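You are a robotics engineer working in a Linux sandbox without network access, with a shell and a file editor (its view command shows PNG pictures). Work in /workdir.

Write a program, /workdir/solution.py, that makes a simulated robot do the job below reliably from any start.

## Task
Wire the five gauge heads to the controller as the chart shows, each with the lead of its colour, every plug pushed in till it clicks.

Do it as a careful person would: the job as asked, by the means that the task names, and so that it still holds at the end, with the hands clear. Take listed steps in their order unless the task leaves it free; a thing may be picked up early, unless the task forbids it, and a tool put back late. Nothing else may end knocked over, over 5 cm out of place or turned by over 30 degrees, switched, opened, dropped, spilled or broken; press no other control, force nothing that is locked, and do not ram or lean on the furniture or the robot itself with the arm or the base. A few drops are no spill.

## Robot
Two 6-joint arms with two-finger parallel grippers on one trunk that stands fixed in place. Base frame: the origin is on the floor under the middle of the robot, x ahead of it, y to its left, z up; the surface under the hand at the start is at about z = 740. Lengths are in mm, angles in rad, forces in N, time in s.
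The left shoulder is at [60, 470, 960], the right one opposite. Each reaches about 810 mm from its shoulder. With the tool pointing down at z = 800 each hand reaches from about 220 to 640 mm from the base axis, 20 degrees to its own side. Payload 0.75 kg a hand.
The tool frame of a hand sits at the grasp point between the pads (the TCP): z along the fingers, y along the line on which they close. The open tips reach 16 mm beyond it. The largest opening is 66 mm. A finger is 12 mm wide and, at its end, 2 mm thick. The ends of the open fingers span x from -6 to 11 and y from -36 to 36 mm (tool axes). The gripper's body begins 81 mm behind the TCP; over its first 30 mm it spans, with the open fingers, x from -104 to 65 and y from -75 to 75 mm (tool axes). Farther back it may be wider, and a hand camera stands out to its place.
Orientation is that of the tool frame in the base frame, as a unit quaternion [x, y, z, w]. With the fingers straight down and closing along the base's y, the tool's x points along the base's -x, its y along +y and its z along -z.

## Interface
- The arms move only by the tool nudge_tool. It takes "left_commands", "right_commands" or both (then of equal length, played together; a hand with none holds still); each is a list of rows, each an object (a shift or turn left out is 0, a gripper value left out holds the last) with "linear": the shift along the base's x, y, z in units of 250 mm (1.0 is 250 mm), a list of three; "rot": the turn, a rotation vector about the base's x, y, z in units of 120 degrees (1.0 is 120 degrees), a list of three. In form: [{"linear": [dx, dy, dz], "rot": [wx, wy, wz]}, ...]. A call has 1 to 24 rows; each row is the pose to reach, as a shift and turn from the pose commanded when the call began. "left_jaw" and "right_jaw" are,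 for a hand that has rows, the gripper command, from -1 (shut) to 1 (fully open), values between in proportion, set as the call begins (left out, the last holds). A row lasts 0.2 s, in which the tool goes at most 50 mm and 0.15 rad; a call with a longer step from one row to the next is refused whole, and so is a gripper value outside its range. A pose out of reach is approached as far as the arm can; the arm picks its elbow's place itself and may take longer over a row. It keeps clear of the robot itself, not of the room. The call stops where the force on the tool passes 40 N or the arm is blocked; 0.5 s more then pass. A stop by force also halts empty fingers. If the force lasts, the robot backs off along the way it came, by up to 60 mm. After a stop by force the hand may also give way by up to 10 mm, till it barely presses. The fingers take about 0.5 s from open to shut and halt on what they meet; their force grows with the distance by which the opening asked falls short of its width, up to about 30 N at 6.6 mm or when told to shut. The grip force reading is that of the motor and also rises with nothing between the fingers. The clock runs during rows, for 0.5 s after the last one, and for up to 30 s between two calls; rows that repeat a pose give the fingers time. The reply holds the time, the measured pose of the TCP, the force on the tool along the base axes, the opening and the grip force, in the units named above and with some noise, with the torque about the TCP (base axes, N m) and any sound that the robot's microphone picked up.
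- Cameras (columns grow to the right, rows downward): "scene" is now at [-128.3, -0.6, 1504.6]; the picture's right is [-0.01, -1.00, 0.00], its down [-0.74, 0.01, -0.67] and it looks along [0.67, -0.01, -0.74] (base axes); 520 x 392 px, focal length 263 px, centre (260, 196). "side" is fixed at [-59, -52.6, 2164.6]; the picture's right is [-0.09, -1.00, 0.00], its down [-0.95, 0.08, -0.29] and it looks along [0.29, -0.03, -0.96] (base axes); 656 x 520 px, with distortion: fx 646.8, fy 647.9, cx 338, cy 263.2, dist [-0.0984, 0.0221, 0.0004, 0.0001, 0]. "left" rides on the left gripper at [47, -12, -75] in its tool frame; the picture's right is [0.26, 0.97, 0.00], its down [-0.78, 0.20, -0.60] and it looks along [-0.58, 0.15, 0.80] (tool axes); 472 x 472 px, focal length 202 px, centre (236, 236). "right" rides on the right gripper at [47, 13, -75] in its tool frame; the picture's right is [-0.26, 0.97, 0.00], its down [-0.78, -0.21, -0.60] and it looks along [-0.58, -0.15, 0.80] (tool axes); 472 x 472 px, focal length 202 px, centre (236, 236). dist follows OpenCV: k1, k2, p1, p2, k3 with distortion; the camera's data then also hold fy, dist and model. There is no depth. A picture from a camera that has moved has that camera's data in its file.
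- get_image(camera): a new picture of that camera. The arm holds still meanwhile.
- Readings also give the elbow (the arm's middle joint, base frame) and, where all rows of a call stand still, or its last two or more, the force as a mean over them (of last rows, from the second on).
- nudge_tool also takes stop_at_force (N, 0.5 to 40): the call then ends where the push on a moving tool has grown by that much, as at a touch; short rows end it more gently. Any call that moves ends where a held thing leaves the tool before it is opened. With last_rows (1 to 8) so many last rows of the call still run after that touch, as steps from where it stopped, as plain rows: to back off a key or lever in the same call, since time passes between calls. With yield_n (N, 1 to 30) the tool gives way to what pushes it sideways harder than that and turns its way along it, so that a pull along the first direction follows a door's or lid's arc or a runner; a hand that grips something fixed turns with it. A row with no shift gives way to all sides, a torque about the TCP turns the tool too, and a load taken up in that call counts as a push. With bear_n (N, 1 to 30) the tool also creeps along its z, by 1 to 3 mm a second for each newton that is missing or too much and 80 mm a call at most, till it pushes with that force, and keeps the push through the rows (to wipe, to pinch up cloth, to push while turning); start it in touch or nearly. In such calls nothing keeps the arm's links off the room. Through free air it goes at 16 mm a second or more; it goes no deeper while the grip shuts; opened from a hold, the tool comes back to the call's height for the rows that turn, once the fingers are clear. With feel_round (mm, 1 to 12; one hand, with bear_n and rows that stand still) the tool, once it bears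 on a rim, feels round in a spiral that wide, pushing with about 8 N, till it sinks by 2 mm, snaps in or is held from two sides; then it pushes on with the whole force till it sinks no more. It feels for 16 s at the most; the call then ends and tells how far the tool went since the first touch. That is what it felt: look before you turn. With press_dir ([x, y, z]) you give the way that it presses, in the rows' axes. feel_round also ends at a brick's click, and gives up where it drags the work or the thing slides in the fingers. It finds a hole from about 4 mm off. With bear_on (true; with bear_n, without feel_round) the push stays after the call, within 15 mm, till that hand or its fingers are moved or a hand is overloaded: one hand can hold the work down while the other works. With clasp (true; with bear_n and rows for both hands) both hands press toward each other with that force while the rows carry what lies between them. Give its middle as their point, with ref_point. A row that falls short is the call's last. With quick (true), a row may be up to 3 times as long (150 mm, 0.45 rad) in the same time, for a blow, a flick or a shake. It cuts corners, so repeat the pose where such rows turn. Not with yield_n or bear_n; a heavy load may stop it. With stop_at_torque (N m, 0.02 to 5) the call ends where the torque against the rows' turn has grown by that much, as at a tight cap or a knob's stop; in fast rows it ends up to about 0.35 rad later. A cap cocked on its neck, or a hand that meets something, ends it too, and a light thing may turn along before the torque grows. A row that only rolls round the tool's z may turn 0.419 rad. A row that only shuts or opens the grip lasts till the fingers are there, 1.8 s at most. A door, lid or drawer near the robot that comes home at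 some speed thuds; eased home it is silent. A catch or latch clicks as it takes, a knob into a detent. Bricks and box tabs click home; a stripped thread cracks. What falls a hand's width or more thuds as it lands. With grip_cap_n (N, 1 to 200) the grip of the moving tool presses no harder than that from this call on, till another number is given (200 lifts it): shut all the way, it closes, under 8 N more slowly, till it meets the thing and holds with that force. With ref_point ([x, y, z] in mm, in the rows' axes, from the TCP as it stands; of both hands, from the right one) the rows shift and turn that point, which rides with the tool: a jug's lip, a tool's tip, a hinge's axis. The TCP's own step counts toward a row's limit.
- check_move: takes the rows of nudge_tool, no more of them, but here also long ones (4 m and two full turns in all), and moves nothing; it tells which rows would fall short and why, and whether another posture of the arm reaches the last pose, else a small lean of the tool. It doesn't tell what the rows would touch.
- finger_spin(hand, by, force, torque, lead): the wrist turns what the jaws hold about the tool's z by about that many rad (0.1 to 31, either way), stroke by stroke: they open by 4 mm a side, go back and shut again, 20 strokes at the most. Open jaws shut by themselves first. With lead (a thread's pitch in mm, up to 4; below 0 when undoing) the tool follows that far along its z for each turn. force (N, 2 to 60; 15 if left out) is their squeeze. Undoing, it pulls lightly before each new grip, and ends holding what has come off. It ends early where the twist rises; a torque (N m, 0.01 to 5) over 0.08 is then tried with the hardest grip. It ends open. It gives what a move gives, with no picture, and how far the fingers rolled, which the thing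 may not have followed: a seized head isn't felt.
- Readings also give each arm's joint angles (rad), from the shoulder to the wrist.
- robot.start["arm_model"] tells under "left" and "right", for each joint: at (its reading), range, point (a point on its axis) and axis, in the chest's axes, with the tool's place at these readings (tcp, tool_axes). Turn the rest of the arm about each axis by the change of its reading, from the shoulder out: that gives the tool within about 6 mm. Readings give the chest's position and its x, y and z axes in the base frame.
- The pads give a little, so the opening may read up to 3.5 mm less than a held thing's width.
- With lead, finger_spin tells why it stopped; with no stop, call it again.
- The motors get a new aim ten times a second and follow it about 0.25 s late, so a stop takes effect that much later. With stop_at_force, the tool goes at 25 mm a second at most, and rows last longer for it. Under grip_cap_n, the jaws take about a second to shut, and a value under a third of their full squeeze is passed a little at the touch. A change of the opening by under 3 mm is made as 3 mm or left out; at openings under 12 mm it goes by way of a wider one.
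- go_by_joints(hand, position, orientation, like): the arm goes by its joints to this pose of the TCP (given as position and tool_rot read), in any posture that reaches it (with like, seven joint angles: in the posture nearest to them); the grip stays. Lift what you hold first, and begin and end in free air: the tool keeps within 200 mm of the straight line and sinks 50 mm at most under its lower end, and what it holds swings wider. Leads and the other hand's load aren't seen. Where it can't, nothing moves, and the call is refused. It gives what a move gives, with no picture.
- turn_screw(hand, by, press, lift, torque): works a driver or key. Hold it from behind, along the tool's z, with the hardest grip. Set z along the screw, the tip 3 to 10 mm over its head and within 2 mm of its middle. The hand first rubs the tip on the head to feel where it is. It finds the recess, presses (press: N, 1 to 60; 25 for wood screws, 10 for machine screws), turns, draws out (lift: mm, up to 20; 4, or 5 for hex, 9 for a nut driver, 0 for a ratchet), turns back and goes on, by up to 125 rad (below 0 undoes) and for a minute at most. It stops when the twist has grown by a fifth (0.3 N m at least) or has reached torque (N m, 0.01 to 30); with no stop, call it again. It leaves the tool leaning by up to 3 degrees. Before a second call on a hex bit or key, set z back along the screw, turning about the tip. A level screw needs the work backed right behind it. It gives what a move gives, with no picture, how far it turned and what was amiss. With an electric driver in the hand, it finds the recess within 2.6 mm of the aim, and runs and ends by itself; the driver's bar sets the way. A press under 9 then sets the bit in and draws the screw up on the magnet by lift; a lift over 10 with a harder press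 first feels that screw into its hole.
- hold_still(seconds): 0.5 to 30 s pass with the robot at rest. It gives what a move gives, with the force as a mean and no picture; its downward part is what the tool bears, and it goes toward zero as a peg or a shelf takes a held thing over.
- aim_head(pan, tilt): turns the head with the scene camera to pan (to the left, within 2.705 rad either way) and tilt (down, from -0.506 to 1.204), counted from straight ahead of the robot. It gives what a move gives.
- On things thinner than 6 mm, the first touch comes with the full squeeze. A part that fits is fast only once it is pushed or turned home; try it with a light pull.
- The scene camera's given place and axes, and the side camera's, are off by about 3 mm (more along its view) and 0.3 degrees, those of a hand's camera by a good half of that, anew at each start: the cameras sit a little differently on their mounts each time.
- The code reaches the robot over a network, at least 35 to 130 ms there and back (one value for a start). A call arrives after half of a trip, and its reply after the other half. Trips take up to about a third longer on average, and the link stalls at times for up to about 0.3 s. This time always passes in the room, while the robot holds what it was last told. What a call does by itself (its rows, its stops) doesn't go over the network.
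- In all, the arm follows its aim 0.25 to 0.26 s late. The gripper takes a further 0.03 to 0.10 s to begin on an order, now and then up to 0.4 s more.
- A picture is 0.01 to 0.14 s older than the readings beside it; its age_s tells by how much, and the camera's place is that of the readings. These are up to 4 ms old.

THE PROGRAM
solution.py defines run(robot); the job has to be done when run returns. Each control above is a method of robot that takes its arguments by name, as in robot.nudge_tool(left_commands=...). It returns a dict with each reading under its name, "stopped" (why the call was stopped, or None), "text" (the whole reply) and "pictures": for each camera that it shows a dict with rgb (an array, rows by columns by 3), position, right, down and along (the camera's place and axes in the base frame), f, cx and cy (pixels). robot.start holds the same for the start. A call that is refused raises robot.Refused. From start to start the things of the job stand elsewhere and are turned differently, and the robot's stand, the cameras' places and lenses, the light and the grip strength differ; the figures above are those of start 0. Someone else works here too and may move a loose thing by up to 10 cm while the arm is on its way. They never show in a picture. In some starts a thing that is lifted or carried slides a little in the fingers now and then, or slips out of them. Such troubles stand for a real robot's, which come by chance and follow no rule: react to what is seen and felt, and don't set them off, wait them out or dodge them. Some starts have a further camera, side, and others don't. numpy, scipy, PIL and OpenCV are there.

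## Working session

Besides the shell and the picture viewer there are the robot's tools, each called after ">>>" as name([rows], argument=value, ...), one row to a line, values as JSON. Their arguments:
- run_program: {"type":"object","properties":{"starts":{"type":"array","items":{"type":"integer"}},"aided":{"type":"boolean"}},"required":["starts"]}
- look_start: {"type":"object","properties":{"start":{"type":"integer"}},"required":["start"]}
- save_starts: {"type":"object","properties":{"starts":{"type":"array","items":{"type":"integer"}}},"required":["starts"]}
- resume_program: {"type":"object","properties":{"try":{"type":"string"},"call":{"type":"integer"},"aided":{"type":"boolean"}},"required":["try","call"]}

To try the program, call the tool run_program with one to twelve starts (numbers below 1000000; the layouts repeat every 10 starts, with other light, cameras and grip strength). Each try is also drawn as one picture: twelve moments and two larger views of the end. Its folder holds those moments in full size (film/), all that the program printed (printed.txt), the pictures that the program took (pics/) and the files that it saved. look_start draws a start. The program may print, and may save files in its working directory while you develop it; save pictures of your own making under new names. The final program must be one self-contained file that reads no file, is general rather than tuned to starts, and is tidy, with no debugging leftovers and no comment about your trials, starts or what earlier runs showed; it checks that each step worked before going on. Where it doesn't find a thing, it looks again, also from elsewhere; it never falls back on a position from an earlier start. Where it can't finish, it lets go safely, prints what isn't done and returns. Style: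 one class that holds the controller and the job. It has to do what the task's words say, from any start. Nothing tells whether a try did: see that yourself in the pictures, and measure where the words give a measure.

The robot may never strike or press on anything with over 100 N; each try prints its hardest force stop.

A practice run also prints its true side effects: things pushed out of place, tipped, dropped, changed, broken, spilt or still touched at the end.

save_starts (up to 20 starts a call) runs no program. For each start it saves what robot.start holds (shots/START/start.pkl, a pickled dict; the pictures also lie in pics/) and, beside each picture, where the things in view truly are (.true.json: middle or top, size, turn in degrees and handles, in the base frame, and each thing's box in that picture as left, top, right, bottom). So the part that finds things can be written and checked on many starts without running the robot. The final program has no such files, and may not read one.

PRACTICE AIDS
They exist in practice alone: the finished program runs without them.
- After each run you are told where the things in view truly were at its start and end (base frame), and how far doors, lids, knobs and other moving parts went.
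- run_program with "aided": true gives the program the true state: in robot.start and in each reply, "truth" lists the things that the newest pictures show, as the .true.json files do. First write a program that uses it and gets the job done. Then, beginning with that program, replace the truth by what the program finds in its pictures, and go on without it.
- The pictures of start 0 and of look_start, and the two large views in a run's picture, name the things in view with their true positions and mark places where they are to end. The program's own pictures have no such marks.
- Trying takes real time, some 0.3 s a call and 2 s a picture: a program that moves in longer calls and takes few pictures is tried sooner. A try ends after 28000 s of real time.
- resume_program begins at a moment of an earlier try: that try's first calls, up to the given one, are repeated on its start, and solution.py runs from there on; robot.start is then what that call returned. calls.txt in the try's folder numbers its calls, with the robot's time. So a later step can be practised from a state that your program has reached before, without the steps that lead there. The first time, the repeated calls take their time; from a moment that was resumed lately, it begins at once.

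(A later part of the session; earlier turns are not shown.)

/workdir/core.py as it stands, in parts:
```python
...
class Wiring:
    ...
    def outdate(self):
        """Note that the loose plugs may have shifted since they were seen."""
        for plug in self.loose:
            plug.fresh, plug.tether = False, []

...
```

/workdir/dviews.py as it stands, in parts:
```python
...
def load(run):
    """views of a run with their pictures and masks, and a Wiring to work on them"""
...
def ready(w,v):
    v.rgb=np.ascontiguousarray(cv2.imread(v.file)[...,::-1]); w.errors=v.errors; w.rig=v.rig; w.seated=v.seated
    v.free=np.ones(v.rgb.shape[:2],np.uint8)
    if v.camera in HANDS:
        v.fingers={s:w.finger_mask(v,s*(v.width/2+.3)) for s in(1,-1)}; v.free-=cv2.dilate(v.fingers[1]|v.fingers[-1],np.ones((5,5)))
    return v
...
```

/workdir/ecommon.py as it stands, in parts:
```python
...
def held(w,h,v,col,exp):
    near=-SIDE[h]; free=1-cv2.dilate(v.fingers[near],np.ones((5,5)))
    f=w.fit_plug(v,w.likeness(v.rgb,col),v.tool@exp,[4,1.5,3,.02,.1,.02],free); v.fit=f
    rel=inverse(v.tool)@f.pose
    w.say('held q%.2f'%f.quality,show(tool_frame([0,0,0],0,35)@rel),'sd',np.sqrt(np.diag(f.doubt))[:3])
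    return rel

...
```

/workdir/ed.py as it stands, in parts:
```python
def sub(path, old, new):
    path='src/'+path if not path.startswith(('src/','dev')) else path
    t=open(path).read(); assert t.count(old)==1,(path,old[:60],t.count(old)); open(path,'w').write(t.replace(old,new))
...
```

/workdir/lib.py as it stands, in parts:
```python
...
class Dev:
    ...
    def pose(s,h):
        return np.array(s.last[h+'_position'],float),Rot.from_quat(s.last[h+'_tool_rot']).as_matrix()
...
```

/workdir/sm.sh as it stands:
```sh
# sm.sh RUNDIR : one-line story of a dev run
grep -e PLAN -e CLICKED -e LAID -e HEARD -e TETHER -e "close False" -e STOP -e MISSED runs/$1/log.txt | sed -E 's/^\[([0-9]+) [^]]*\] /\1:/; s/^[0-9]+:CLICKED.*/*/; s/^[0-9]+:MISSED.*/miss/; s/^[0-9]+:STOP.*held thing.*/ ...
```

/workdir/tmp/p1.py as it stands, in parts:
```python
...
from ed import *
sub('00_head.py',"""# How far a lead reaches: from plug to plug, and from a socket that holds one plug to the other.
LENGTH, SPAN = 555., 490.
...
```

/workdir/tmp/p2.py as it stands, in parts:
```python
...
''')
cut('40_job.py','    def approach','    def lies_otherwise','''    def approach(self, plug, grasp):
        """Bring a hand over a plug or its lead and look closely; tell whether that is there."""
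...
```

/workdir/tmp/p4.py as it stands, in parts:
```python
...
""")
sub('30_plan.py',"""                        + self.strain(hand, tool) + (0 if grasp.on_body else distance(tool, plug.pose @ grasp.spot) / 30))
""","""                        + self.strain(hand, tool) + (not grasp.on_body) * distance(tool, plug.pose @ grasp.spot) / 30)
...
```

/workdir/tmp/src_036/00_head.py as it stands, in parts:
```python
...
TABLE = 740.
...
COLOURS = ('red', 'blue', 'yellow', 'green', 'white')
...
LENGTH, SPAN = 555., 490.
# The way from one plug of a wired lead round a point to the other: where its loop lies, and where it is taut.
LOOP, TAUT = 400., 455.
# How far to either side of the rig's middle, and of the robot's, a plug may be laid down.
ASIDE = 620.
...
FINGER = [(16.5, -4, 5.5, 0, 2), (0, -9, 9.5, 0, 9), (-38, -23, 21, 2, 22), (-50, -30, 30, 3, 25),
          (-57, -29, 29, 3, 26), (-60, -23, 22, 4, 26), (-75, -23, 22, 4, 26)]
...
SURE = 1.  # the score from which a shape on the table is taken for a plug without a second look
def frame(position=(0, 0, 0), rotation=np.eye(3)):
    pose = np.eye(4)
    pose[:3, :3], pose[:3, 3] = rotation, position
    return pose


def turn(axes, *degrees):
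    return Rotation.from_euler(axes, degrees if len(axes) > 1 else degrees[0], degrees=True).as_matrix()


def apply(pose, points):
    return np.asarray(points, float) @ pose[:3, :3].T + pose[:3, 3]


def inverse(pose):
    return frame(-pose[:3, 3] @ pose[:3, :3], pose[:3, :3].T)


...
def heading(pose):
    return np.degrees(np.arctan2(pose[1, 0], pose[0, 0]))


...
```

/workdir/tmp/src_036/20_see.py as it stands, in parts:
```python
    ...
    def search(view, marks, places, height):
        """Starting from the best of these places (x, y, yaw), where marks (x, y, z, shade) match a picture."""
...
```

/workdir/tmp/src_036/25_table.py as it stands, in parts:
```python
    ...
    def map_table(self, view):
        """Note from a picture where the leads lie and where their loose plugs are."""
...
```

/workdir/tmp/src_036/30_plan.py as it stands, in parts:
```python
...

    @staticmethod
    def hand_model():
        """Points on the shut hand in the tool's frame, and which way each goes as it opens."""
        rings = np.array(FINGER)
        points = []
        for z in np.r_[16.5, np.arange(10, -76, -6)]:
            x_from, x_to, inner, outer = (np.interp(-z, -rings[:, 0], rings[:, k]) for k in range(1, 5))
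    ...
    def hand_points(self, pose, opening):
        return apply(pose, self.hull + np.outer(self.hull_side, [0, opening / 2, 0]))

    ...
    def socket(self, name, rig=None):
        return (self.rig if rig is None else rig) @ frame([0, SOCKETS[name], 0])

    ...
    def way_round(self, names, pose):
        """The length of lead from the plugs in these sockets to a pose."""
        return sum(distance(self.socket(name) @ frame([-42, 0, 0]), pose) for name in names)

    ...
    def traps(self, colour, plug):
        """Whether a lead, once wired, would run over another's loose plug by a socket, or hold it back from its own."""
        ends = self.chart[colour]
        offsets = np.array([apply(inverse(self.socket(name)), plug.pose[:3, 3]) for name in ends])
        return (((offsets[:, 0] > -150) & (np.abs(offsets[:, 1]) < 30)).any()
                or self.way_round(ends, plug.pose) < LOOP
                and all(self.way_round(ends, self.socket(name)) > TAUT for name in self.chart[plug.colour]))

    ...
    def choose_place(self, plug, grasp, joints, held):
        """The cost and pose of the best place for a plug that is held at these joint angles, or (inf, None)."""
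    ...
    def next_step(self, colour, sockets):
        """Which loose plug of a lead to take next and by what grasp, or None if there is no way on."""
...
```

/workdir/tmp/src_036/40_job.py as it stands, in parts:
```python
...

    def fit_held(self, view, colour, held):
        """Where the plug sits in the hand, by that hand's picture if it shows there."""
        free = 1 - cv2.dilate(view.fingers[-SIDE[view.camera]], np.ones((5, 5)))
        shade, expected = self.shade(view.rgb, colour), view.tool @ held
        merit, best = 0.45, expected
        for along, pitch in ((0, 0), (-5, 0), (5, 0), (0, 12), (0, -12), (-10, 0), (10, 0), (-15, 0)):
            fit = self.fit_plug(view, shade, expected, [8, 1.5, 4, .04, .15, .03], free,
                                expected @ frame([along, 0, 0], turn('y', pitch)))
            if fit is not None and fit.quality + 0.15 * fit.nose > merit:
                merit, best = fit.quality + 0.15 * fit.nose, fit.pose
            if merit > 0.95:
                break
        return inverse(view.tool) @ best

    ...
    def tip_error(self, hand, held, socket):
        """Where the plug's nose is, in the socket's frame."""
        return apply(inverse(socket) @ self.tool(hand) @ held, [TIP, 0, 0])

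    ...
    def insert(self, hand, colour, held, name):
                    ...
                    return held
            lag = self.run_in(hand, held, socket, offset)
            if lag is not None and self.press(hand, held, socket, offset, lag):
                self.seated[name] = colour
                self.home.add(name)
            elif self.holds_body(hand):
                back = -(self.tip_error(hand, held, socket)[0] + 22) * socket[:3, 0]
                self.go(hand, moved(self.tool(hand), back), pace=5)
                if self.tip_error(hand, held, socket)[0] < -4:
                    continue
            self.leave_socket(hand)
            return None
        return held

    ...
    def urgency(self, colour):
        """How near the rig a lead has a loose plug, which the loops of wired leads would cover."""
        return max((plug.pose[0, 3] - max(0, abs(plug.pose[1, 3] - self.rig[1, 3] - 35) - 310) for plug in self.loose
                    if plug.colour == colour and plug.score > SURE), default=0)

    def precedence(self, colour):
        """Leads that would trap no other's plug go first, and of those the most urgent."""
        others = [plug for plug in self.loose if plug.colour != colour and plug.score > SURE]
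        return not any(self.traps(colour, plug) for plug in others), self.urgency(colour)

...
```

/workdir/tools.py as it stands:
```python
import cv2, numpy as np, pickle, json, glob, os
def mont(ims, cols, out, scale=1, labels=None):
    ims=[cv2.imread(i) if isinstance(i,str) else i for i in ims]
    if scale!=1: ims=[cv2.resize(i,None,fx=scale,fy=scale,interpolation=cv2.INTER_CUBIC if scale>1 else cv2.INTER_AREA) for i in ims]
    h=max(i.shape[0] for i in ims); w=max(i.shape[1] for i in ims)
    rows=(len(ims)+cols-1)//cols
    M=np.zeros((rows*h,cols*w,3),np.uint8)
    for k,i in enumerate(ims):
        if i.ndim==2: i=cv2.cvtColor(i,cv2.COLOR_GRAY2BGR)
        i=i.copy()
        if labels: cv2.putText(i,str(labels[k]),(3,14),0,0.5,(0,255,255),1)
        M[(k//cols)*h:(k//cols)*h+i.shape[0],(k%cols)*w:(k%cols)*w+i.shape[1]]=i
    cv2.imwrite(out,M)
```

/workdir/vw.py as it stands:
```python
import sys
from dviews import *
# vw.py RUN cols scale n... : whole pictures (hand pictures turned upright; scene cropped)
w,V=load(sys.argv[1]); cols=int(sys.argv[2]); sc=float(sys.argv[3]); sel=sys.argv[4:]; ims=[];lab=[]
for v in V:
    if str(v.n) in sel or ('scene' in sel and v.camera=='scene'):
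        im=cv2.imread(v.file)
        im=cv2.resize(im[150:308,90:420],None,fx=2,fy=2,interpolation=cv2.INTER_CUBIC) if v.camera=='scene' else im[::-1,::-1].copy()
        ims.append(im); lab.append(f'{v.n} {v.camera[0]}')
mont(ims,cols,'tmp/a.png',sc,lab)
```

```bash
cd /workdir && grep -v -e option -e '] rig' runs/036_start21188/log.txt | awk -F'[][ ]' '$2>=344 && $2<=400' | cut -c1-200; python - <<'EOF'
import pickle
from dviews import *
w,V=load('036_start21188'); print([(v.n,v.camera[0],getattr(v,'kind','')) for v in V if 340<v.n<400])
EOF
```

```text
[345 t436 r791] survey right [ 400. -602.  981.] g(344,-572,-95|1.18) w(280,-445,-93|1.10)
[348 t442 r797] survey right [ 379. -117.  985.] g(344,-572,-95|1.18) w(280,-445,-93|1.10) b(256,-350,-84|1.32) g(371,-19,86|1.16) w(263,115,95|1.07)
[348 t442 r801] PLAN green CH5 (371,-19,86 r0) right direct tilt 35 lean 0 along 4 high 0 flip 0 open 28 cost 1.4
[352 t451 r808] close True q0.77 [370.9 -18.1 746.1] [86.7 -0.7  0.2] truth [(array([369.8, -20.6, 747. ]), 86.0, 90, [740.0, 754.0])]
[358 t459 r823] grip right 0 -> 15.0 at [373.6 -23.2 759.4] F [-6.2, -7.7, 6.8]
[361 t462 r831] held q0.71 tip [2.8 0.8 0.6] tilt 34.6 yaxis [0.   1.   0.01] w 15.0
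[362 t464 r838] STOP stopped in row 8 (right hand): the force on the tool passed its limit at 40 N (the reading [array([378., 410., 986.]), array([388., -80., 844.])]
[363 t465 r840] TRAVEL FAILED right [ 429.2 -141.8  837.5] [179.5  34.6 179.1] [ 0.91  0.47  1.82 -0.87  0.64  1.57]
[363 t465 r840]   place [400.   0. 747.] [84.4  0.   0. ] cost 0.8 0.2s
[367 t472 r855] grip right 30 -> 29.8 at [398.   -7.  760.2] F [-2.2, -2.3, -0.7]
[367 t472 r855] LAID green [400.   0. 747.] [84.4  0.   0. ]
[372 t479 r866] survey right [ 402. -600.  978.] b(255,-354,-84|0.98) g(348,-550,-96|1.14) w(278,-445,-98|0.97)
[375 t484 r873] survey left [459. 115. 933.] b(255,-354,-84|0.98) g(348,-550,-96|1.14) w(278,-445,-98|0.97) g(398,0,85|1.22)
[375 t484 r876] PLAN green CH5 (398,0,85 r0) right direct tilt 35 lean 0 along 4 high 0 flip 0 open 28 cost 0.0
[380 t496 r888] close True q0.92 [399.5  -0.5 745.6] [85.7 -0.6  1.1] truth [(array([397.8,  -3.6, 747. ]), 85.0, 90, [740.0, 754.0])]
[384 t501 r900] grip right 0 -> 15.0 at [399.6  -4.7 760.2] F [-8.5, -9.1, 6.3]
[387 t504 r909] held q0.89 tip [4.2 0.8 0.4] tilt 33.7 yaxis [-0.03  1.   -0.01] w 15.0
[388 t507 r932] HEARD pop
[391 t510 r945] held q0.81 tip [5.1 0.8 0.3] tilt 33.2 yaxis [-0.02  1.   -0.  ] w 15.0
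[394 t512 r953] held q0.79 tip [5.  0.7 0. ] tilt 34.2 yaxis [-0.02  1.   -0.  ] w 15.0
[(342, 's', ''), (345, 'r', 'survey'), (348, 'r', 'survey'), (352, 'r', 'close'), (361, 'r', 'held'), (368, 's', ''), (372, 'r', 'survey'), (375, 'l', 'survey'), (380, 'r', 'close'), (387, 'r', 'held'), (391, 'r', 'held'), (394, 'r', 'held')]
```

```bash
cd /workdir && python vw.py 036_start21188 3 1.0 348 352 361 375 380 387
```

```text
(no output)
```

View /workdir/tmp/a.png

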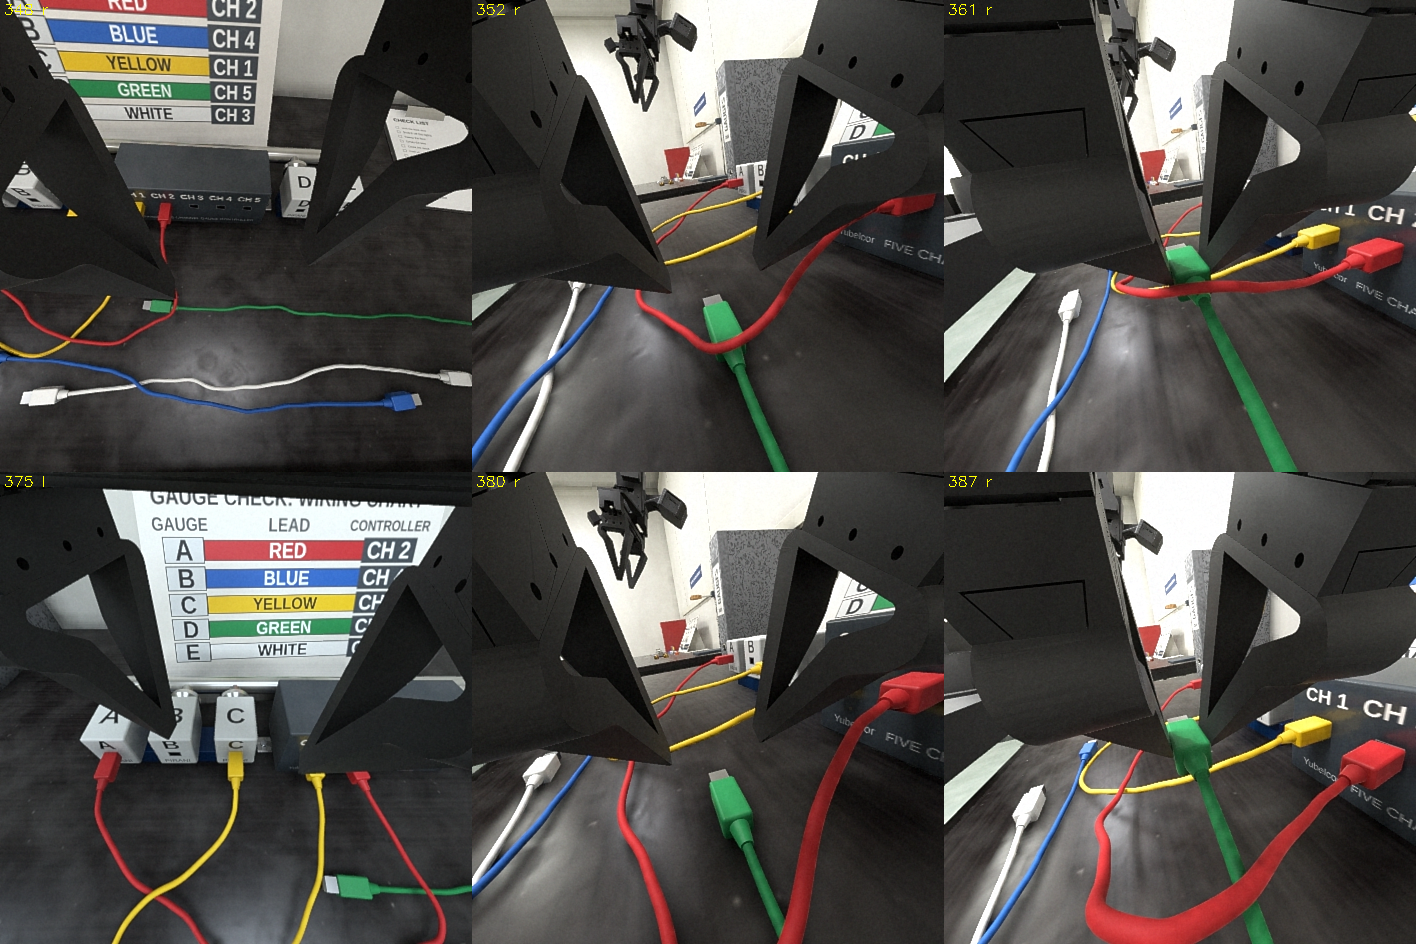

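```bash
cd /workdir && grep -v -e '] rig' -e survey -e '  place' runs/036_start21188/log.txt | awk -F'[][ ]' '$2>=1730 && $2<=1850' | cut -c1-190
```

```text
[1730 t2306 r3921] CLICKED [0.  0.5] -7.5 -5.4 | -2.3(0.6,0.9) -0.8(0.6,0.2) -0.3(0.2,0.0) 1.3(0.2,0.3) 1.9 3.9 4.9 5.6 6.0 8.4 10.8! 10.7 10.5
[1731 t2307 r3923] grip right 27 -> 26.9 at [ 496.5 -142.3  803.7] F [1.1, 1.6, -1.0]
[1736 t2315 r3932]   option D [ 302. -486.  747.] -86 roll 0 right direct tilt 28 lean 0 along 4 high 0 flip 0 open 28 cost 0.0
[1736 t2315 r3932]   option D [ 302. -486.  747.] -86 roll 0 right move tilt 10 lean 0 along 4 high 0 flip 0 open 28 cost 0.0
[1736 t2315 r3932] PLAN green D (302,-486,-86 r0) right direct tilt 28 lean 0 along 4 high 0 flip 0 open 28 cost 0.0
[1740 t2323 r3939] close True q0.98 [ 303.3 -485.7  748.6] [-86.5   2.6 -90.7] truth [(array([ 301.8, -488.7,  748. ]), -62.0, 90, [740.0, 756.0])]
[1741 t2324 r3941]   option D [ 303. -486.  747.] -87 roll 89 right move tilt 10 lean 0 along 4 high 0 flip 0 open 28 cost 9.1
[1741 t2324 r3941] PLAN green D (303,-486,-87 r89) right move tilt 10 lean 0 along 4 high 0 flip 0 open 28 cost 9.1
[1745 t2329 r3946] close True q0.98 [ 302.6 -487.3  747.8] [-86.2  -2.4  90.5] truth [(array([ 301.8, -488.7,  748. ]), -62.0, 90, [740.0, 756.0])]
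[1748 t2333 r3952] grip right 0 -> 12.9 at [ 302.7 -488.6  759.5] F [-1.7, -2.7, 6.8]
[1753 t2342 r3978] grip right 30 -> 29.9 at [ 431.3 -601.8  775.1] F [-0.6, 0.2, -0.2]
[1753 t2342 r3978] LAID green [ 420. -600.  747.] [-86.2   0.    0. ]
[1758 t2349 r3988]   option D [ 407. -555.  747.] -74 roll 0 right direct tilt 28 lean 0 along 4 high 0 flip 0 open 28 cost 0.0
[1758 t2349 r3988]   option D [ 407. -555.  747.] -74 roll 0 right move tilt 10 lean 0 along 4 high 0 flip 0 open 28 cost 0.0
[1758 t2349 r3988] PLAN green D (407,-555,-74 r0) right direct tilt 28 lean 0 along 4 high 0 flip 0 open 28 cost 0.0
[1762 t2356 r3996] close True q0.99 [ 405.7 -552.2  748.5] [-76.1   1.9  89.8] truth [(array([ 403.4, -556.5,  748. ]), 11.0, 90, [740.0, 756.0])]
[1763 t2358 r3999]   option D [ 406. -552.  747.] -76 roll 90 right move tilt 10 lean 0 along 4 high 0 flip 0 open 28 cost 9.1
[1763 t2358 r3999] PLAN green D (406,-552,-76 r90) right move tilt 10 lean 0 along 4 high 0 flip 0 open 28 cost 9.1
[1767 t2362 r4005] close True q0.98 [ 405.6 -552.9  747.6] [-76.    0.3  90.3] truth [(array([ 403.4, -556.5,  748. ]), 11.0, 90, [740.0, 756.0])]
[1770 t2366 r4009] grip right 0 -> 12.9 at [ 404.8 -554.2  759.2] F [3.1, 1.1, 5.4]
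[1775 t2375 r4034] grip right 30 -> 29.9 at [ 349.9 -579.2  774.9] F [-1.3, 0.7, 0.8]
[1775 t2375 r4034] LAID green [ 340. -580.  747.] [-76.   0.   0.]
[1780 t2382 r4045]   option D [ 338. -537.  747.] -86 roll 0 right direct tilt 28 lean 0 along 4 high 0 flip 0 open 28 cost 0.0
[1780 t2382 r4045]   option D [ 338. -537.  747.] -86 roll 0 right move tilt 10 lean 0 along 4 high 0 flip 0 open 28 cost 0.0
[1780 t2382 r4045] PLAN green D (338,-537,-86 r0) right direct tilt 28 lean 0 along 4 high 0 flip 0 open 28 cost 0.0
[1784 t2390 r4053] close True q0.96 [ 339.6 -536.1  748.9] [-83.3   2.8 -90.6] truth [(array([ 336.5, -541.5,  748. ]), 12.0, 90, [740.0, 756.0])]
[1785 t2391 r4056]   option D [ 340. -536.  747.] -83 roll 89 right move tilt 10 lean 0 along 4 high 0 flip 0 open 28 cost 9.1
[1785 t2391 r4056] PLAN green D (340,-536,-83 r89) right move tilt 10 lean 0 along 4 high 0 flip 0 open 28 cost 9.1
[1789 t2396 r4062] close True q1.00 [ 339.2 -537.4  748.1] [-83.1   0.5  90.3] truth [(array([ 336.5, -541.5,  748. ]), 12.0, 90, [740.0, 756.0])]
[1792 t2400 r4068] grip right 0 -> 12.7 at [ 338.8 -538.6  759.1] F [3.3, -1.2, 7.7]
[1797 t2409 r4089] grip right 30 -> 29.8 at [ 290.5 -540.3  774.9] F [4.7, -0.5, -1.8]
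[1797 t2409 r4089] LAID green [ 280. -540.  747.] [-90.   0.   0.]
[1802 t2416 r4097]   option D [ 275. -512.  747.] -97 roll 0 right direct tilt 28 lean 0 along 4 high 0 flip 0 open 28 cost 0.0
[1802 t2416 r4097]   option D [ 275. -512.  747.] -97 roll 0 right move tilt 10 lean 0 along 4 high 0 flip 0 open 28 cost 0.0
[1802 t2416 r4097] PLAN green D (275,-512,-97 r0) right direct tilt 28 lean 0 along 4 high 0 flip 0 open 28 cost 0.0
[1806 t2424 r4107] close True q0.96 [ 276.3 -510.3  748.6] [-98.4   1.8 -90.2] truth [(array([ 272.5, -514.4,  748. ]), -14.0, 90, [740.0, 756.0])]
[1807 t2426 r4109]   option D [ 276. -510.  747.] -98 roll 90 right move tilt 10 lean 0 along 4 high 0 flip 0 open 28 cost 9.1
[1807 t2426 r4109] PLAN green D (276,-510,-98 r90) right move tilt 10 lean 0 along 4 high 0 flip 0 open 28 cost 9.1
[1811 t2430 r4114] close True q0.97 [ 275.6 -511.7  747.8] [-98.3  -1.   90.7] truth [(array([ 272.5, -514.4,  748. ]), -14.0, 90, [740.0, 756.0])]
[1814 t2434 r4119] grip right 0 -> 12.9 at [ 274.4 -513.5  759.4] F [4.9, 0.5, 6.6]
[1819 t2443 r4144] grip right 30 -> 29.9 at [ 391.3 -522.2  775.6] F [0.0, -0.9, 0.6]
[1819 t2443 r4144] LAID green [ 380. -520.  747.] [-90.   0.   0.]
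[1827 t2453 r4157]   option D [ 372. -528.  747.] -74 roll 0 right direct tilt 28 lean 0 along 4 high 0 flip 0 open 28 cost 0.0
[1827 t2453 r4158]   option D [ 372. -528.  747.] -74 roll 0 right move tilt 10 lean 0 along 4 high 0 flip 0 open 28 cost 0.0
[1827 t2453 r4158] PLAN green D (372,-528,-74 r0) right direct tilt 28 lean 0 along 4 high 0 flip 0 open 28 cost 0.0
[1831 t2460 r4166] close True q0.97 [ 371.5 -525.7  748. ] [-73.8   1.4 -90.4] truth [(array([ 369.5, -529.5,  748. ]), -12.0, 90, [740.0, 756.0])]
[1832 t2462 r4169]   option D [ 371. -526.  747.] -74 roll 90 right move tilt 10 lean 0 along 4 high 0 flip 0 open 28 cost 9.1
[1832 t2462 r4169] PLAN green D (371,-526,-74 r90) right move tilt 10 lean 0 along 4 high 0 flip 0 open 28 cost 9.1
[1836 t2467 r4176] close True q0.99 [ 371.5 -526.8  747.5] [-73.6  -1.7  90.2] truth [(array([ 369.5, -529.5,  748. ]), -12.0, 90, [740.0, 756.0])]
[1839 t2471 r4181] grip right 0 -> 12.9 at [ 371.9 -527.2  759.9] F [6.6, -0.6, 9.6]
[1844 t2480 r4210] grip right 30 -> 29.9 at [ 430.9 -601.3  775.3] F [-1.2, -0.2, -1.0]
[1844 t2480 r4210] LAID green [ 420. -600.  747.] [-90.   0.   0.]
[1845 t2480 r4210] GO FAILED right [ 430.9 -601.3  935. ] [  97.     4.6 -124.8]
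[1845 t2480 r4210] GO FAILED right [ 430.9 -601.3  935. ] [  97.     4.6 -124.8]
[1846 t2482 r4212] SEATED 8 E CH3 CH1 C A CH4 B CH5
[1850 t2487 r4222]   option CH2 [ 395. -216.  747.] -84 roll 0 right direct tilt 35 lean 0 along -3 high 0 flip 0 open 28 cost 1.4
[1850 t2487 r4222]   option CH2 [ 395. -216.  747.] -84 roll 0 left move tilt 35 lean 0 along -102 high 0 flip 0 open 19 cost 15.3
[1850 t2487 r4222]   option CH2 [ 395. -216.  747.] -84 roll 0 right move tilt 10 lean 0 along 10 high 0 flip 0 open 28 cost 1.2
[1850 t2487 r4222] PLAN red CH2 (395,-216,-84 r0) right direct tilt 35 lean 0 along -3 high 0 flip 0 open 28 cost 1.4
```

```bash
cd /workdir && grep -e MISSED -e CLICKED runs/036_start23180/log.txt runs/036_start24190/log.txt | cut -c15-260 | awk -F'[][ ]' '1' | grep -e MISSED -e S; grep -v -e '] rig' -e survey -e '  place' -e STOP runs/036_start23180/log.txt | awk -F'[][ ]' '$2>=632 && $2<=840' | cut -c1-170 | grep -v MISSED
```

```text
23180/log.txt:[676 t835 r1473] MISSED [0.  0.5] -8.2 -6.5 | -2.8(-0.1,0.7) -0.4(-0.1,0.2) 0.5(-0.3,0.3) 0.7(-0.3,0.2) 1.6 2.2 4.5 5.2 5.7 5.9 6.1 6.3S 6.5 6.5 6.7 8.7S 8.8 8.6S 8.5
23180/log.txt:[708 t863 r1537] MISSED [0.  0.5] -8.0 -6.2 | -2.6(-0.5,0.2) -0.8(-0.6,-0.1) 0.1(-0.4,0.2) 0.5(-0.3,0.1) 1.4(-0.1,0.2) 1.7 3.6 5.3 5.6 6.3 6.7 6.8 7.0S 7.2 7.2 7.1S 7.2 7.0S 6.9
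23180/log.txt:[739 t890 r1599] MISSED [0.  1.8] -8.5 -6.4 | -2.1(0.5,2.2) -0.1(0.4,1.7) 0.9(-0.0,1.6) 1.2(-0.3,1.5) 2.3 2.7 4.7 4.9 5.0 5.1 5.7 5.8S 5.8 5.9 5.7S 5.8 5.8S 5.8
23180/log.txt:[772 t918 r1657] MISSED [1.3 0.5] -7.9 -6.5 | -1.9(1.7,0.2) -0.5(0.4,-0.2) 0.5(0.4,0.3) 0.8(0.2,0.3) 1.8 2.3 4.9 5.4 6.1 6.7 6.7S 6.9 7.0 7.5 8.0S 8.1 7.9S 7.9
24190/log.txt:[635 t791 r1383] MISSED [0.  0.5] -8.2 -5.4 | -2.1(-0.2,0.3) 0.1(-0.4,0.4) 0.6(-0.4,0.2) 1.6 2.1 4.7 5.4 6.1 6.2 6.8 6.9S 7.0 7.0 7.3 7.7S 7.8 7.8 7.9S 7.7
24190/log.txt:[666 t819 r1447] MISSED [0.  0.5] -8.0 -5.8 | -1.8(-0.7,1.4) 0.0(-0.5,0.5) 0.3(-0.5,0.5) 1.6 1.8 2.7 5.0 5.5 5.9 6.3 6.6 6.7S 6.8 6.9 6.9S 6.9 6.9S 6.9
24190/log.txt:[698 t848 r1509] MISSED [0.  1.8] -6.2 -4.7(-0.3,1.7) | -0.7(-0.1,2.1) 0.7(0.1,1.7) 1.0(-0.2,1.7) 1.4(-0.5,1.4) 3.3 4.6 4.9 5.1 5.3 5.6 5.5S 5.7 5.9 5.9 6.0S 6.2 6.1S 6.1
24190/log.txt:[728 t875 r1562] MISSED [1.3 0.5] -7.0 -5.3 | -1.6(1.4,0.1) 0.2(0.1,0.1) 1.0(0.1,0.0) 1.5(0.0,0.1) 4.8 6.0 6.1 6.5 7.1 7.3S 7.4 7.5 7.6S 7.7 7.5S 7.4
24190/log.txt:[762 t905 r1612] CLICKED [-1.3  0.5] -6.2 -4.3(-1.7,1.0) | -1.4(-1.4,-0.1) -0.3(-0.9,-0.4) 0.6(-0.5,-0.3) 0.8(-0.4,-0.2) 1.6 2.4 4.1 5.4 5.8 6.3 6.9 7.5S 7.6 7.6 7.5S 7.7 9.0 10.7! 11.3 11.2
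[632 t789 r1389]   option CH4 [ 259. -419.  747.] -87 roll 0 right direct tilt 28 lean -7 along 4 high 0 flip 0 open 25 cost 2.8
[632 t789 r1389]   option B [226. 129. 747.] 93 roll 0 left direct tilt 21 lean 21 along 4 high 0 flip 0 open 25 cost 7.6
[632 t789 r1389]   option B [226. 129. 747.] 93 roll 0 left move tilt 10 lean 14 along 4 high 0 flip 0 open 25 cost 3.9
[632 t789 r1389]   option CH4 [ 259. -419.  747.] -87 roll 0 right move tilt 10 lean -7 along 4 high 0 flip 0 open 25 cost 2.0
[632 t789 r1389]   option B [226. 129. 747.] 93 roll 0 right move tilt 28 lean 21 along 4 high 0 flip 0 open 25 cost 8.9
[632 t789 r1389] PLAN blue B (226,129,93 r0) left direct tilt 21 lean 21 along 4 high 0 flip 0 open 25 cost 7.6
[636 t798 r1396] close True q0.90 [226.9 129.4 747. ] [92.8 -0.   0.4] truth [(array([223.1, 129.4, 747. ]), 92.0, 90, [740.0, 754.0])]
[641 t804 r1402] grip left 0 -> 15.1 at [232.5 127.8 766.6] F [4.4, -5.1, -4.3]
[644 t806 r1407] held q0.87 tip [4.4 0.9 4.1] tilt 22.1 yaxis [-0.01  1.    0.09] w 15.1
[648 t812 r1420] held q0.96 tip [4.1 0.5 4.7] tilt 19.8 yaxis [-0.01  0.99  0.12] w 14.8
[651 t815 r1426] held q0.92 tip [3.7 0.3 5.2] tilt 19.2 yaxis [-0.01  0.99  0.13] w 14.8
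[680 t840 r1485] held q0.93 tip [5.7 0.5 5.3] tilt 15.4 yaxis [-0.02  0.99  0.1 ] w 14.8
[683 t842 r1491] held q0.93 tip [5.7 0.5 5.3] tilt 15.8 yaxis [-0.02  1.    0.09] w 14.8
[712 t867 r1549] held q0.92 tip [5.8 0.4 5.2] tilt 15.0 yaxis [-0.01  1.    0.09] w 14.8
[715 t870 r1556] held q0.94 tip [5.8 0.5 5.3] tilt 15.1 yaxis [-0.01  1.    0.08] w 14.8
[744 t895 r1613] held q0.94 tip [5.9 0.5 5.2] tilt 15.7 yaxis [-0.01  1.    0.07] w 14.8
[748 t898 r1621] held q0.94 tip [5.9 0.4 5.2] tilt 15.7 yaxis [-0.01  1.    0.07] w 14.8
[777 t924 r1669] held q0.92 tip [6.5 0.5 5.2] tilt 15.8 yaxis [-0.01  1.    0.06] w 14.8
[781 t931 r1682] grip left 30 -> 29.9 at [281.8 142.1 768.6] F [-6.1, 10.6, 4.8]
[781 t931 r1682] LAID blue [280. 140. 747.] [87.9  0.   0. ]
[790 t943 r1697]   option CH4 [ 273. -332.  747.] -56 roll 0 right direct tilt 21 lean -7 along 4 high 0 flip 0 open 25 cost 3.6
[790 t943 r1697]   option B [286. 149. 747.] 67 roll 0 left direct tilt 28 lean 0 along 4 high 0 flip 0 open 28 cost 0.8
[790 t943 r1697]   option B [286. 149. 747.] 67 roll 0 left move tilt 10 lean 0 along 4 high 0 flip 0 open 28 cost 0.0
[790 t943 r1697]   option CH4 [ 273. -332.  747.] -56 roll 0 right move tilt 10 lean 0 along 4 high 0 flip 0 open 28 cost 0.0
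[790 t943 r1697]   option B [286. 149. 747.] 67 roll 0 right move tilt 28 lean 0 along 4 high 0 flip 0 open 28 cost 1.5
[790 t943 r1697] PLAN blue B (286,149,67 r0) left direct tilt 28 lean 0 along 4 high 0 flip 0 open 28 cost 0.8
[794 t951 r1703] close True q0.95 [286.9 149.2 745.9] [67.2 -0.8 -0.2] truth [(array([284. , 147.6, 747. ]), 67.0, 90, [740.0, 754.0])]
[799 t956 r1708] grip left 0 -> 14.8 at [285.3 146.5 759.1] F [7.3, -14.8, -2.5]
[802 t959 r1713] held q0.92 tip [ 3.5  0.4 -1.4] tilt 26.1 yaxis [-0.02  1.    0.01] w 14.8
[806 t964 r1721] held q0.96 tip [ 4.3  0.6 -1.8] tilt 26.2 yaxis [-0.01  1.    0.02] w 14.8
[809 t966 r1725] held q0.97 tip [ 3.5  0.4 -1.3] tilt 26.0 yaxis [-0.01  1.    0.  ] w 14.8
[831 t984 r1756] CLICKED [0.  0.5] -7.9 -5.5 | -1.7(-0.4,0.5) 0.4(-0.5,-0.1) 1.0(-0.4,-0.2) 2.1 2.9 4.4 5.5 6.4 6.6 7.5 7.4 8.0 10.0 11.9! 12.0 11.8
[832 t985 r1757] grip left 27 -> 26.6 at [501.5 129.5 807.4] F [1.8, -1.9, -2.4]
[838 t992 r1764]   option CH4 [ 260. -301.  747.] -92 roll 0 right direct tilt 35 lean -7 along 4 high 0 flip 0 open 25 cost 2.0
[838 t992 r1764]   option CH4 [ 260. -301.  747.] -92 roll 0 left move tilt 28 lean 0 along -162 high 0 flip 0 open 19 cost 16.2
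[838 t992 r1764]   option CH4 [ 260. -301.  747.] -92 roll 0 right move tilt 10 lean -7 along 4 high 0 flip 0 open 25 cost 2.0
[838 t992 r1764] PLAN blue CH4 (260,-301,-92 r0) right direct tilt 35 lean -7 along 4 high 0 flip 0 open 25 cost 2.0
```

```bash
cd /workdir && cat > t52.py <<'EOF'
import glob,re,numpy as np,collections
rows=[];edge=[]
for d in sorted(sum((glob.glob(f'runs/{p}_start*') for p in ('014','024','030','032','036')),[])):
    L=open(d+'/log.txt').read().split('\n'); plan=None; held=None; k=0; first=None
    for i,l in enumerate(L):
        m=re.search(r'PLAN (\w+) (\w+) \((-?\d+),(-?\d+),(-?\d+) r(-?\d+)\) (\w+) (\w+) tilt (\d+) lean (-?\d+) along (-?\d+) high (\d)',l)
        if m: plan=m; k=0; first=None
        m=re.search(r'held q[\d.]+ tip \[ *([-\d.]+) +([-\d.]+) +([-\d.]+) *\] tilt ([-\d.]+) yaxis \[ *([-\d.]+) +([-\d.]+) +([-\d.]+)',l)
        if m: held=[float(x) for x in m.groups()]; first=first or held
        if re.search(r'grip \w+ 0 -> 1[23]\.',l): edge.append((d[5:],l.split()[0][1:],plan[1],plan[2],plan[3],plan[4],plan[6]))
        if ('CLICKED' in l or 'MISSED' in l) and '[0. 0.]' not in l and held and plan:
            rows.append((abs(int(plan[10])),int(plan[12]),held[2],held[3],abs(held[6]),'CLICKED' in l,l.count('S ')+l.endswith('S'),k,first[2] if first else held[2],int(d[-1]))); k+=1
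R=np.array(rows,float); F=R[R[:,7]==0]
print(len(R),len(F))
def tab(name,col,bins,X=F):
    print(name,' '.join(f"[{a},{b}): {int(X[s,5].sum())}/{s.sum()} S{X[s,6].mean():.1f} |" for a,b in zip(bins,bins[1:]) for s in [(X[:,col]>=a)&(X[:,col]<b)] if s.sum()))
tab('lean',0,[0,7,14,21,28,35]); tab('high',1,[0,3,6]); tab('tipz',2,[-9,-2,0,1,2,3,4,5,9]); tab('firstz',8,[-9,-2,0,1,2,3,4,5,9]); tab('tilt',3,[10,16,20,25,30,35,50]); tab('roll',4,[0,.03,.06,.09,.12,.2]); tab('try',7,[0,1,2,3,4,5,6],R); tab('layout',9,range(11))
for e in edge: print(e)
EOF
python t52.py
```

```text
567 532
lean [0,7): 390/407 S0.1 | [7,14): 40/43 S0.3 | [14,21): 48/55 S0.3 | [21,28): 21/27 S1.0 |
high [0,3): 452/482 S0.2 | [3,6): 47/50 S0.3 |
tipz [-9,-2): 195/204 S0.1 | [-2,0): 208/218 S0.2 | [0,1): 38/42 S0.1 | [1,2): 25/29 S0.4 | [2,3): 19/20 S0.6 | [3,4): 6/8 S0.9 | [4,5): 6/7 S0.1 | [5,9): 2/4 S1.8 |
firstz [-9,-2): 130/133 S0.1 | [-2,0): 217/230 S0.1 | [0,1): 76/81 S0.1 | [1,2): 30/35 S0.4 | [2,3): 16/18 S0.4 | [3,4): 17/18 S0.3 | [4,5): 7/9 S0.9 | [5,9): 6/8 S0.9 |
tilt [10,16): 3/5 S1.4 | [16,20): 12/16 S0.9 | [20,25): 65/69 S0.2 | [25,30): 112/115 S0.2 | [30,35): 162/169 S0.1 | [35,50): 145/158 S0.2 |
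roll [0,0.03): 376/391 S0.1 | [0.03,0.06): 99/106 S0.3 | [0.06,0.09): 20/26 S0.6 | [0.09,0.12): 3/5 S1.0 | [0.12,0.2): 1/4 S1.5 |
try [0,1): 499/532 S0.2 | [1,2): 19/25 S0.7 | [2,3): 3/6 S2.2 | [3,4): 1/3 S2.0 | [4,5): 1/1 S2.0 |
layout [0,1): 78/81 S0.2 | [1,2): 46/50 S0.5 | [2,3): 39/40 S0.2 | [3,4): 58/60 S0.1 | [4,5): 34/40 S0.1 | [5,6): 36/41 S0.1 | [6,7): 37/40 S0.3 | [7,8): 49/50 S0.0 | [8,9): 75/78 S0.2 | [9,10): 47/52 S0.2 |
('014_start118', '417', 'green', 'D', '350', '-458', '89')
('036_start21188', '1422', 'red', 'CH2', '455', '-135', '-57')
('036_start21188', '1748', 'green', 'D', '303', '-486', '89')
('036_start21188', '1770', 'green', 'D', '406', '-552', '90')
('036_start21188', '1792', 'green', 'D', '340', '-536', '89')
('036_start21188', '1814', 'green', 'D', '276', '-510', '90')
('036_start21188', '1839', 'green', 'D', '371', '-526', '90')
```

```bash
cd /workdir && grep -e '  place' runs/036_start21188/log.txt | awk -F'[][ ]' '$2>=1748 && $2<=1850' | cut -c1-120; cat > t53.py <<'EOF'
from dviews import *
np.set_printoptions(precision=1,suppress=True,linewidth=200)
chart = {'red': ('A', 'CH2'), 'blue': ('B', 'CH4'), 'yellow': ('C', 'CH1'), 'green': ('D', 'CH5'), 'white': ('E', 'CH3')}
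w,V=load('036_start21188'); w.chart=chart; w.look_over=lambda *a:None
for v in V:
    if v.n==1736: ready(w,v); w.map_table(v)
p=w.next_step('green',['D'])[0]; p.roll=89
p,g=w.next_step('green',['D'])
for roll in (75,65,55,45,-45,-55,-65,-75):
    rolled=g.held@frame(rotation=turn('x',roll)); c,pl=w.choose_place(p,g,g.joints,rolled)
    print(roll,'%.1f'%c,None if pl is None else (pl[:2,3],heading(pl),'raise',TABLE+2.5-w.hand_points(pl@inverse(rolled),28)[:,2].min()))
EOF
python t53.py
```

```text
[1749 t2334 r3958]   place None cost inf 0.9s
[1749 t2334 r3958]   place [ 420. -600.  747.] [-86.2   0.    0. ] cost 1.5 0.1s
[1763 t2358 r3999]   place [ 340. -580.  747.] [-90.   0.   0.] cost 1.6 0.1s
[1771 t2368 r4014]   place None cost inf 0.9s
[1771 t2368 r4014]   place [ 340. -580.  747.] [-76.   0.   0.] cost 1.7 0.1s
[1785 t2391 r4056]   place [ 280. -540.  747.] [-90.   0.   0.] cost 1.8 0.1s
[1793 t2402 r4074]   place None cost inf 1.1s
[1793 t2402 r4074]   place [ 280. -540.  747.] [-90.   0.   0.] cost 1.8 0.1s
[1807 t2426 r4109]   place [ 380. -520.  747.] [-90.   0.   0.] cost 3.4 0.1s
[1815 t2436 r4124]   place None cost inf 0.8s
[1815 t2436 r4124]   place [ 380. -520.  747.] [-90.   0.   0.] cost 3.4 0.1s
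[1832 t2462 r4169]   place [ 420. -600.  747.] [-90.   0.   0.] cost 3.4 0.2s
[1840 t2472 r4188]   place None cost inf 1.0s
[1840 t2472 r4188]   place [ 420. -600.  747.] [-90.   0.   0.] cost 3.4 0.2s
75 1.6 (array([ 300., -560.]), np.float64(-86.27249087128435), 'raise', np.float64(47.83669619169518))
65 1.5 (array([ 360., -580.]), np.float64(-90.0), 'raise', np.float64(29.968800638549737))
55 1.4 (array([ 420., -600.]), np.float64(-90.0), 'raise', np.float64(11.053588020056736))
45 1.4 (array([ 420., -600.]), np.float64(-90.0), 'raise', np.float64(9.783556979968239))
-45 inf None
-55 inf None
-65 inf None
-75 inf None
```

```bash
cd /workdir && cat > tmp/p5.py <<'EOF'
from ed import *
sub('00_head.py',"""# The way from one plug of a wired lead round a point to the other: where its loop lies, and where it is taut.
LOOP, TAUT = 400., 455.
""","""# The way from one plug of a wired lead round a point to the other at which the lead is taut.
TAUT = 455.
""")
sub('30_plan.py',"or self.way_round(ends, plug.pose) < LOOP\n","or self.way_round(ends, plug.pose) < SPAN\n")
sub('40_job.py',"""                if self.tip_error(hand, held, socket)[0] < -4:
                    continue
""","""                if self.tip_error(hand, held, socket)[0] < -4:
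                    if self.held_high(held):
                        break
                    continue
""")
sub('40_job.py','''    def fit_held(self''','''    @staticmethod
    def held_high(held):
        """Whether the fingertips hold only the upper part of a plug, so that it tips when it is pushed."""
        return apply(inverse(held), [0, 0, FINGER[0][0]])[2] > 3

    def fit_held(self''')
EOF
PYTHONPATH=. python tmp/p5.py && grep -n LOOP src/*; python build.py dev.py && awk 'length>120' core.py | cut -c1-150; python unused.py; cat > t54.py <<'EOF'
from dviews import *
import re,sys
chart = {'red': ('A', 'CH2'), 'blue': ('B', 'CH4'), 'yellow': ('C', 'CH1'), 'green': ('D', 'CH5'), 'white': ('E', 'CH3')}
for d in sorted(glob.glob('runs/036_start*')+glob.glob('runs/032_start*'),key=lambda d:d[-1]):
    run=d[5:]; w,V=load(run); w.chart=chart; w.look_over=lambda *a:None
    L=open(d+'/log.txt').read()
    first=int(re.search(r'\[(\d+) [^\n]*CLICKED',L)[1])
    for v in V:
        if v.n<first and getattr(v,'kind','')=='survey': ready(w,v); w.outdate(); w.map_table(v)
    waiting=list(COLOURS); order=''
    while waiting:
        c=max(waiting,key=w.precedence); order+=c[0]+('' if w.precedence(c)[0] else '!'); waiting.remove(c); w.loose=[p for p in w.loose if p.colour!=c]
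    print(run,order,flush=True)
EOF
python t54.py
```

```text
used once: []
swing {'self'}
lookout {'self'}
fit_front {'s'}
gtxt {'s'}
036_start23180 ygrwb
036_start24190 ygrwb
032_start16180 ygrwb
032_start5170 ygrwb
036_start26181 ygrbw
032_start6171 ygrbw
036_start30182 ygrwb
032_start7172 ygrwb
036_start25193 wr!ygb
032_start8173 ywbr!g
032_start15183 ywbr!g
036_start31184 gyrbw
032_start9174 gyrbw
036_start32185 ygrwb
032_start10175 ygrwb
036_start29186 gyrwb
032_start11176 gyrwb
036_start27187 ygrwb
032_start12177 ygrwb
036_start22198 ygrbw
036_start21188 ygrbw
032_start13178 ygrbw
036_start28189 ygrwb
032_start14179 ygrwb
```

```bash
cd /workdir && cat > t55.py <<'EOF'
from dviews import *
import re,sys
chart = {'red': ('A', 'CH2'), 'blue': ('B', 'CH4'), 'yellow': ('C', 'CH1'), 'green': ('D', 'CH5'), 'white': ('E', 'CH3')}
for d in sorted(glob.glob('runs/036_start*')+glob.glob('runs/032_start*3'),key=lambda d:d[-1]):
    run=d[5:]; w,V=load(run); w.chart=chart; w.look_over=lambda *a:None
    L=open(d+'/log.txt').read()
    first=int(re.search(r'\[(\d+) [^\n]*CLICKED',L)[1])
    for v in V:
        if v.n<first and getattr(v,'kind','')=='survey': ready(w,v); w.outdate(); w.map_table(v)
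    P=[p for p in w.loose if p.score>SURE]
    def lane(c,p):
        o=np.array([apply(inverse(w.socket(n)),p.pose[:3,3]) for n in chart[c]]); return ((o[:,0]>-150)&(abs(o[:,1])<30)).any()
    print(run,' '.join(f"{c[0]}{w.urgency(c):.0f}" for c in COLOURS),'|',' '.join(f"{c[0]}>{p.colour[0]}({p.pose[0,3]:.0f},{p.pose[1,3]:.0f}){'L' if lane(c,p) else 'T%.0f'%w.way_round(chart[c],p.pose)}" for c in COLOURS for p in P if p.colour!=c and w.traps(c,p)),flush=True)
    if run[-1]=='3': print('    ',' '.join(f"{p.colour[0]}({p.pose[0,3]:.0f},{p.pose[1,3]:.0f})" for p in P))
EOF
python t55.py; for s in 8173 15183; do bash sm.sh 032_start$s; done
```

```text
036_start23180 r424 b224 y511 g434 w294 | r>g(434,-99)T357 b>y(400,125)L b>y(474,-171)L g>y(474,-171)L w>r(424,-321)L w>g(434,-99)L
036_start24190 r425 b226 y503 g434 w283 | r>g(453,256)T382 r>g(432,-99)T361 w>g(432,-99)L w>r(425,-320)L
036_start26181 r340 b309 y452 g413 w269 | r>g(413,259)L r>y(452,-35)L r>g(410,-73)T408 w>y(452,-35)L w>g(410,-73)L
036_start30182 r301 b213 y450 g355 w288 | r>g(355,252)T416 r>y(450,-36)L b>y(433,159)L w>y(450,-36)L
036_start25193 r493 b252 y457 g338 w288 | r>g(334,107)T414 b>y(457,107)L y>r(493,-2)L g>r(441,-345)L
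     b(247,86) g(334,107) w(277,181) b(276,-461) g(340,-439) w(288,-350) r(493,-2) r(441,-345) y(416,-439) r(400,199) y(457,107)
032_start8173 r442 b249 y420 g337 w285 | r>g(334,108)T414 g>r(442,-349)L w>y(420,-164)L
     b(246,87) g(334,108) b(275,-463) g(341,-441) w(285,-352) y(416,-440) r(396,199) r(442,-349) y(420,-164) y(361,379) w(277,180)
032_start15183 r441 b253 y420 g340 w287 | r>g(334,107)T414 g>r(441,-349)L w>y(420,-163)L
     b(246,87) g(334,107) b(276,-460) g(342,-439) w(287,-349) y(417,-438) r(400,198) r(441,-349) y(420,-163) y(359,378) w(279,177)
036_start31184 r336 b285 y405 g443 w250 | r>g(408,309)T415 r>g(443,-71)T393 b>g(443,-71)L w>y(405,-46)L w>g(443,-71)L
036_start32185 r361 b267 y463 g430 w340 | r>y(463,9)L r>g(430,-68)T393 w>g(430,-68)L
036_start29186 r346 b217 y395 g496 w252 | r>g(496,242)T275 r>g(424,-36)T422 b>g(496,242)L b>g(424,-36)L w>y(386,-229)L w>g(424,-36)L
036_start27187 r331 b295 y518 g422 w318 | r>g(422,-94)T362 b>y(387,131)L w>g(422,-94)L
036_start22198 r470 b304 y429 g372 w263 | r>y(429,-25)L r>g(372,-50)T427 b>r(470,209)L w>g(372,-50)L
036_start21188 r471 b304 y430 g373 w263 | r>y(430,-26)L r>g(373,-51)T427 b>r(471,210)L w>g(373,-51)L
036_start28189 r334 b222 y485 g376 w284 | r>y(447,380)L r>y(445,62)L r>g(376,30)T444 w>g(368,-199)L w>y(485,-170)L w>y(445,62)L w>g(376,30)L
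81:bB(246,87,94)d l14 81:wCH3(406,213,85)m >(280,180) 106:wE(286,-352,-100)d 107:gD(393,-361,-83)m >(340,-440) 133:gD(341,-441,-91)d 134:yC(457,109,85)d l-14 137:rA(492,-4,84)m l-21 >(400,200) 166:rA(396,199,98)d 167:yC(457,108,86)d l-14 >(360,380) 191:yCH1(420,-164,-89)d * 240:yC(359,385,98)d * 289:rA(385,194,75)d * 334:rCH2(438,-321,-90)d l7 * 385:gD(341,-441,-92)d * 432:gCH5(329,100,82)d * 491:wE(287,-353,-100)d a-3 * 542:wCH3(277,56,95)d * 588:bB(246,87,95)d l14 * 633:bCH4(262,-370,-96)d * 
81:bB(245,90,93)d l14 81:wCH3(406,213,85)m >(280,180) 107:wE(287,-349,-101)d 108:gD(394,-358,-83)m >(340,-440) 132:gD(342,-439,-90)d 133:yC(458,108,86)d l-14 133:rA(493,-5,84)m l-21 >(400,200) 159:rA(400,198,93)d 160:yC(457,108,86)d l-14 >(360,380) 187:yCH1(420,-163,-89)d * 230:yC(357,384,100)d S * 282:rA(390,195,75)d * 324:rCH2(437,-319,-92)d l14 * 372:gD(343,-439,-91)d * 416:gCH5(330,98,82)d * 465:wE(288,-350,-102)d * 508:wCH3(282,46,94)d * 556:bB(247,86,94)d l14 * 603:bCH4(263,-367,-98)d * 
```

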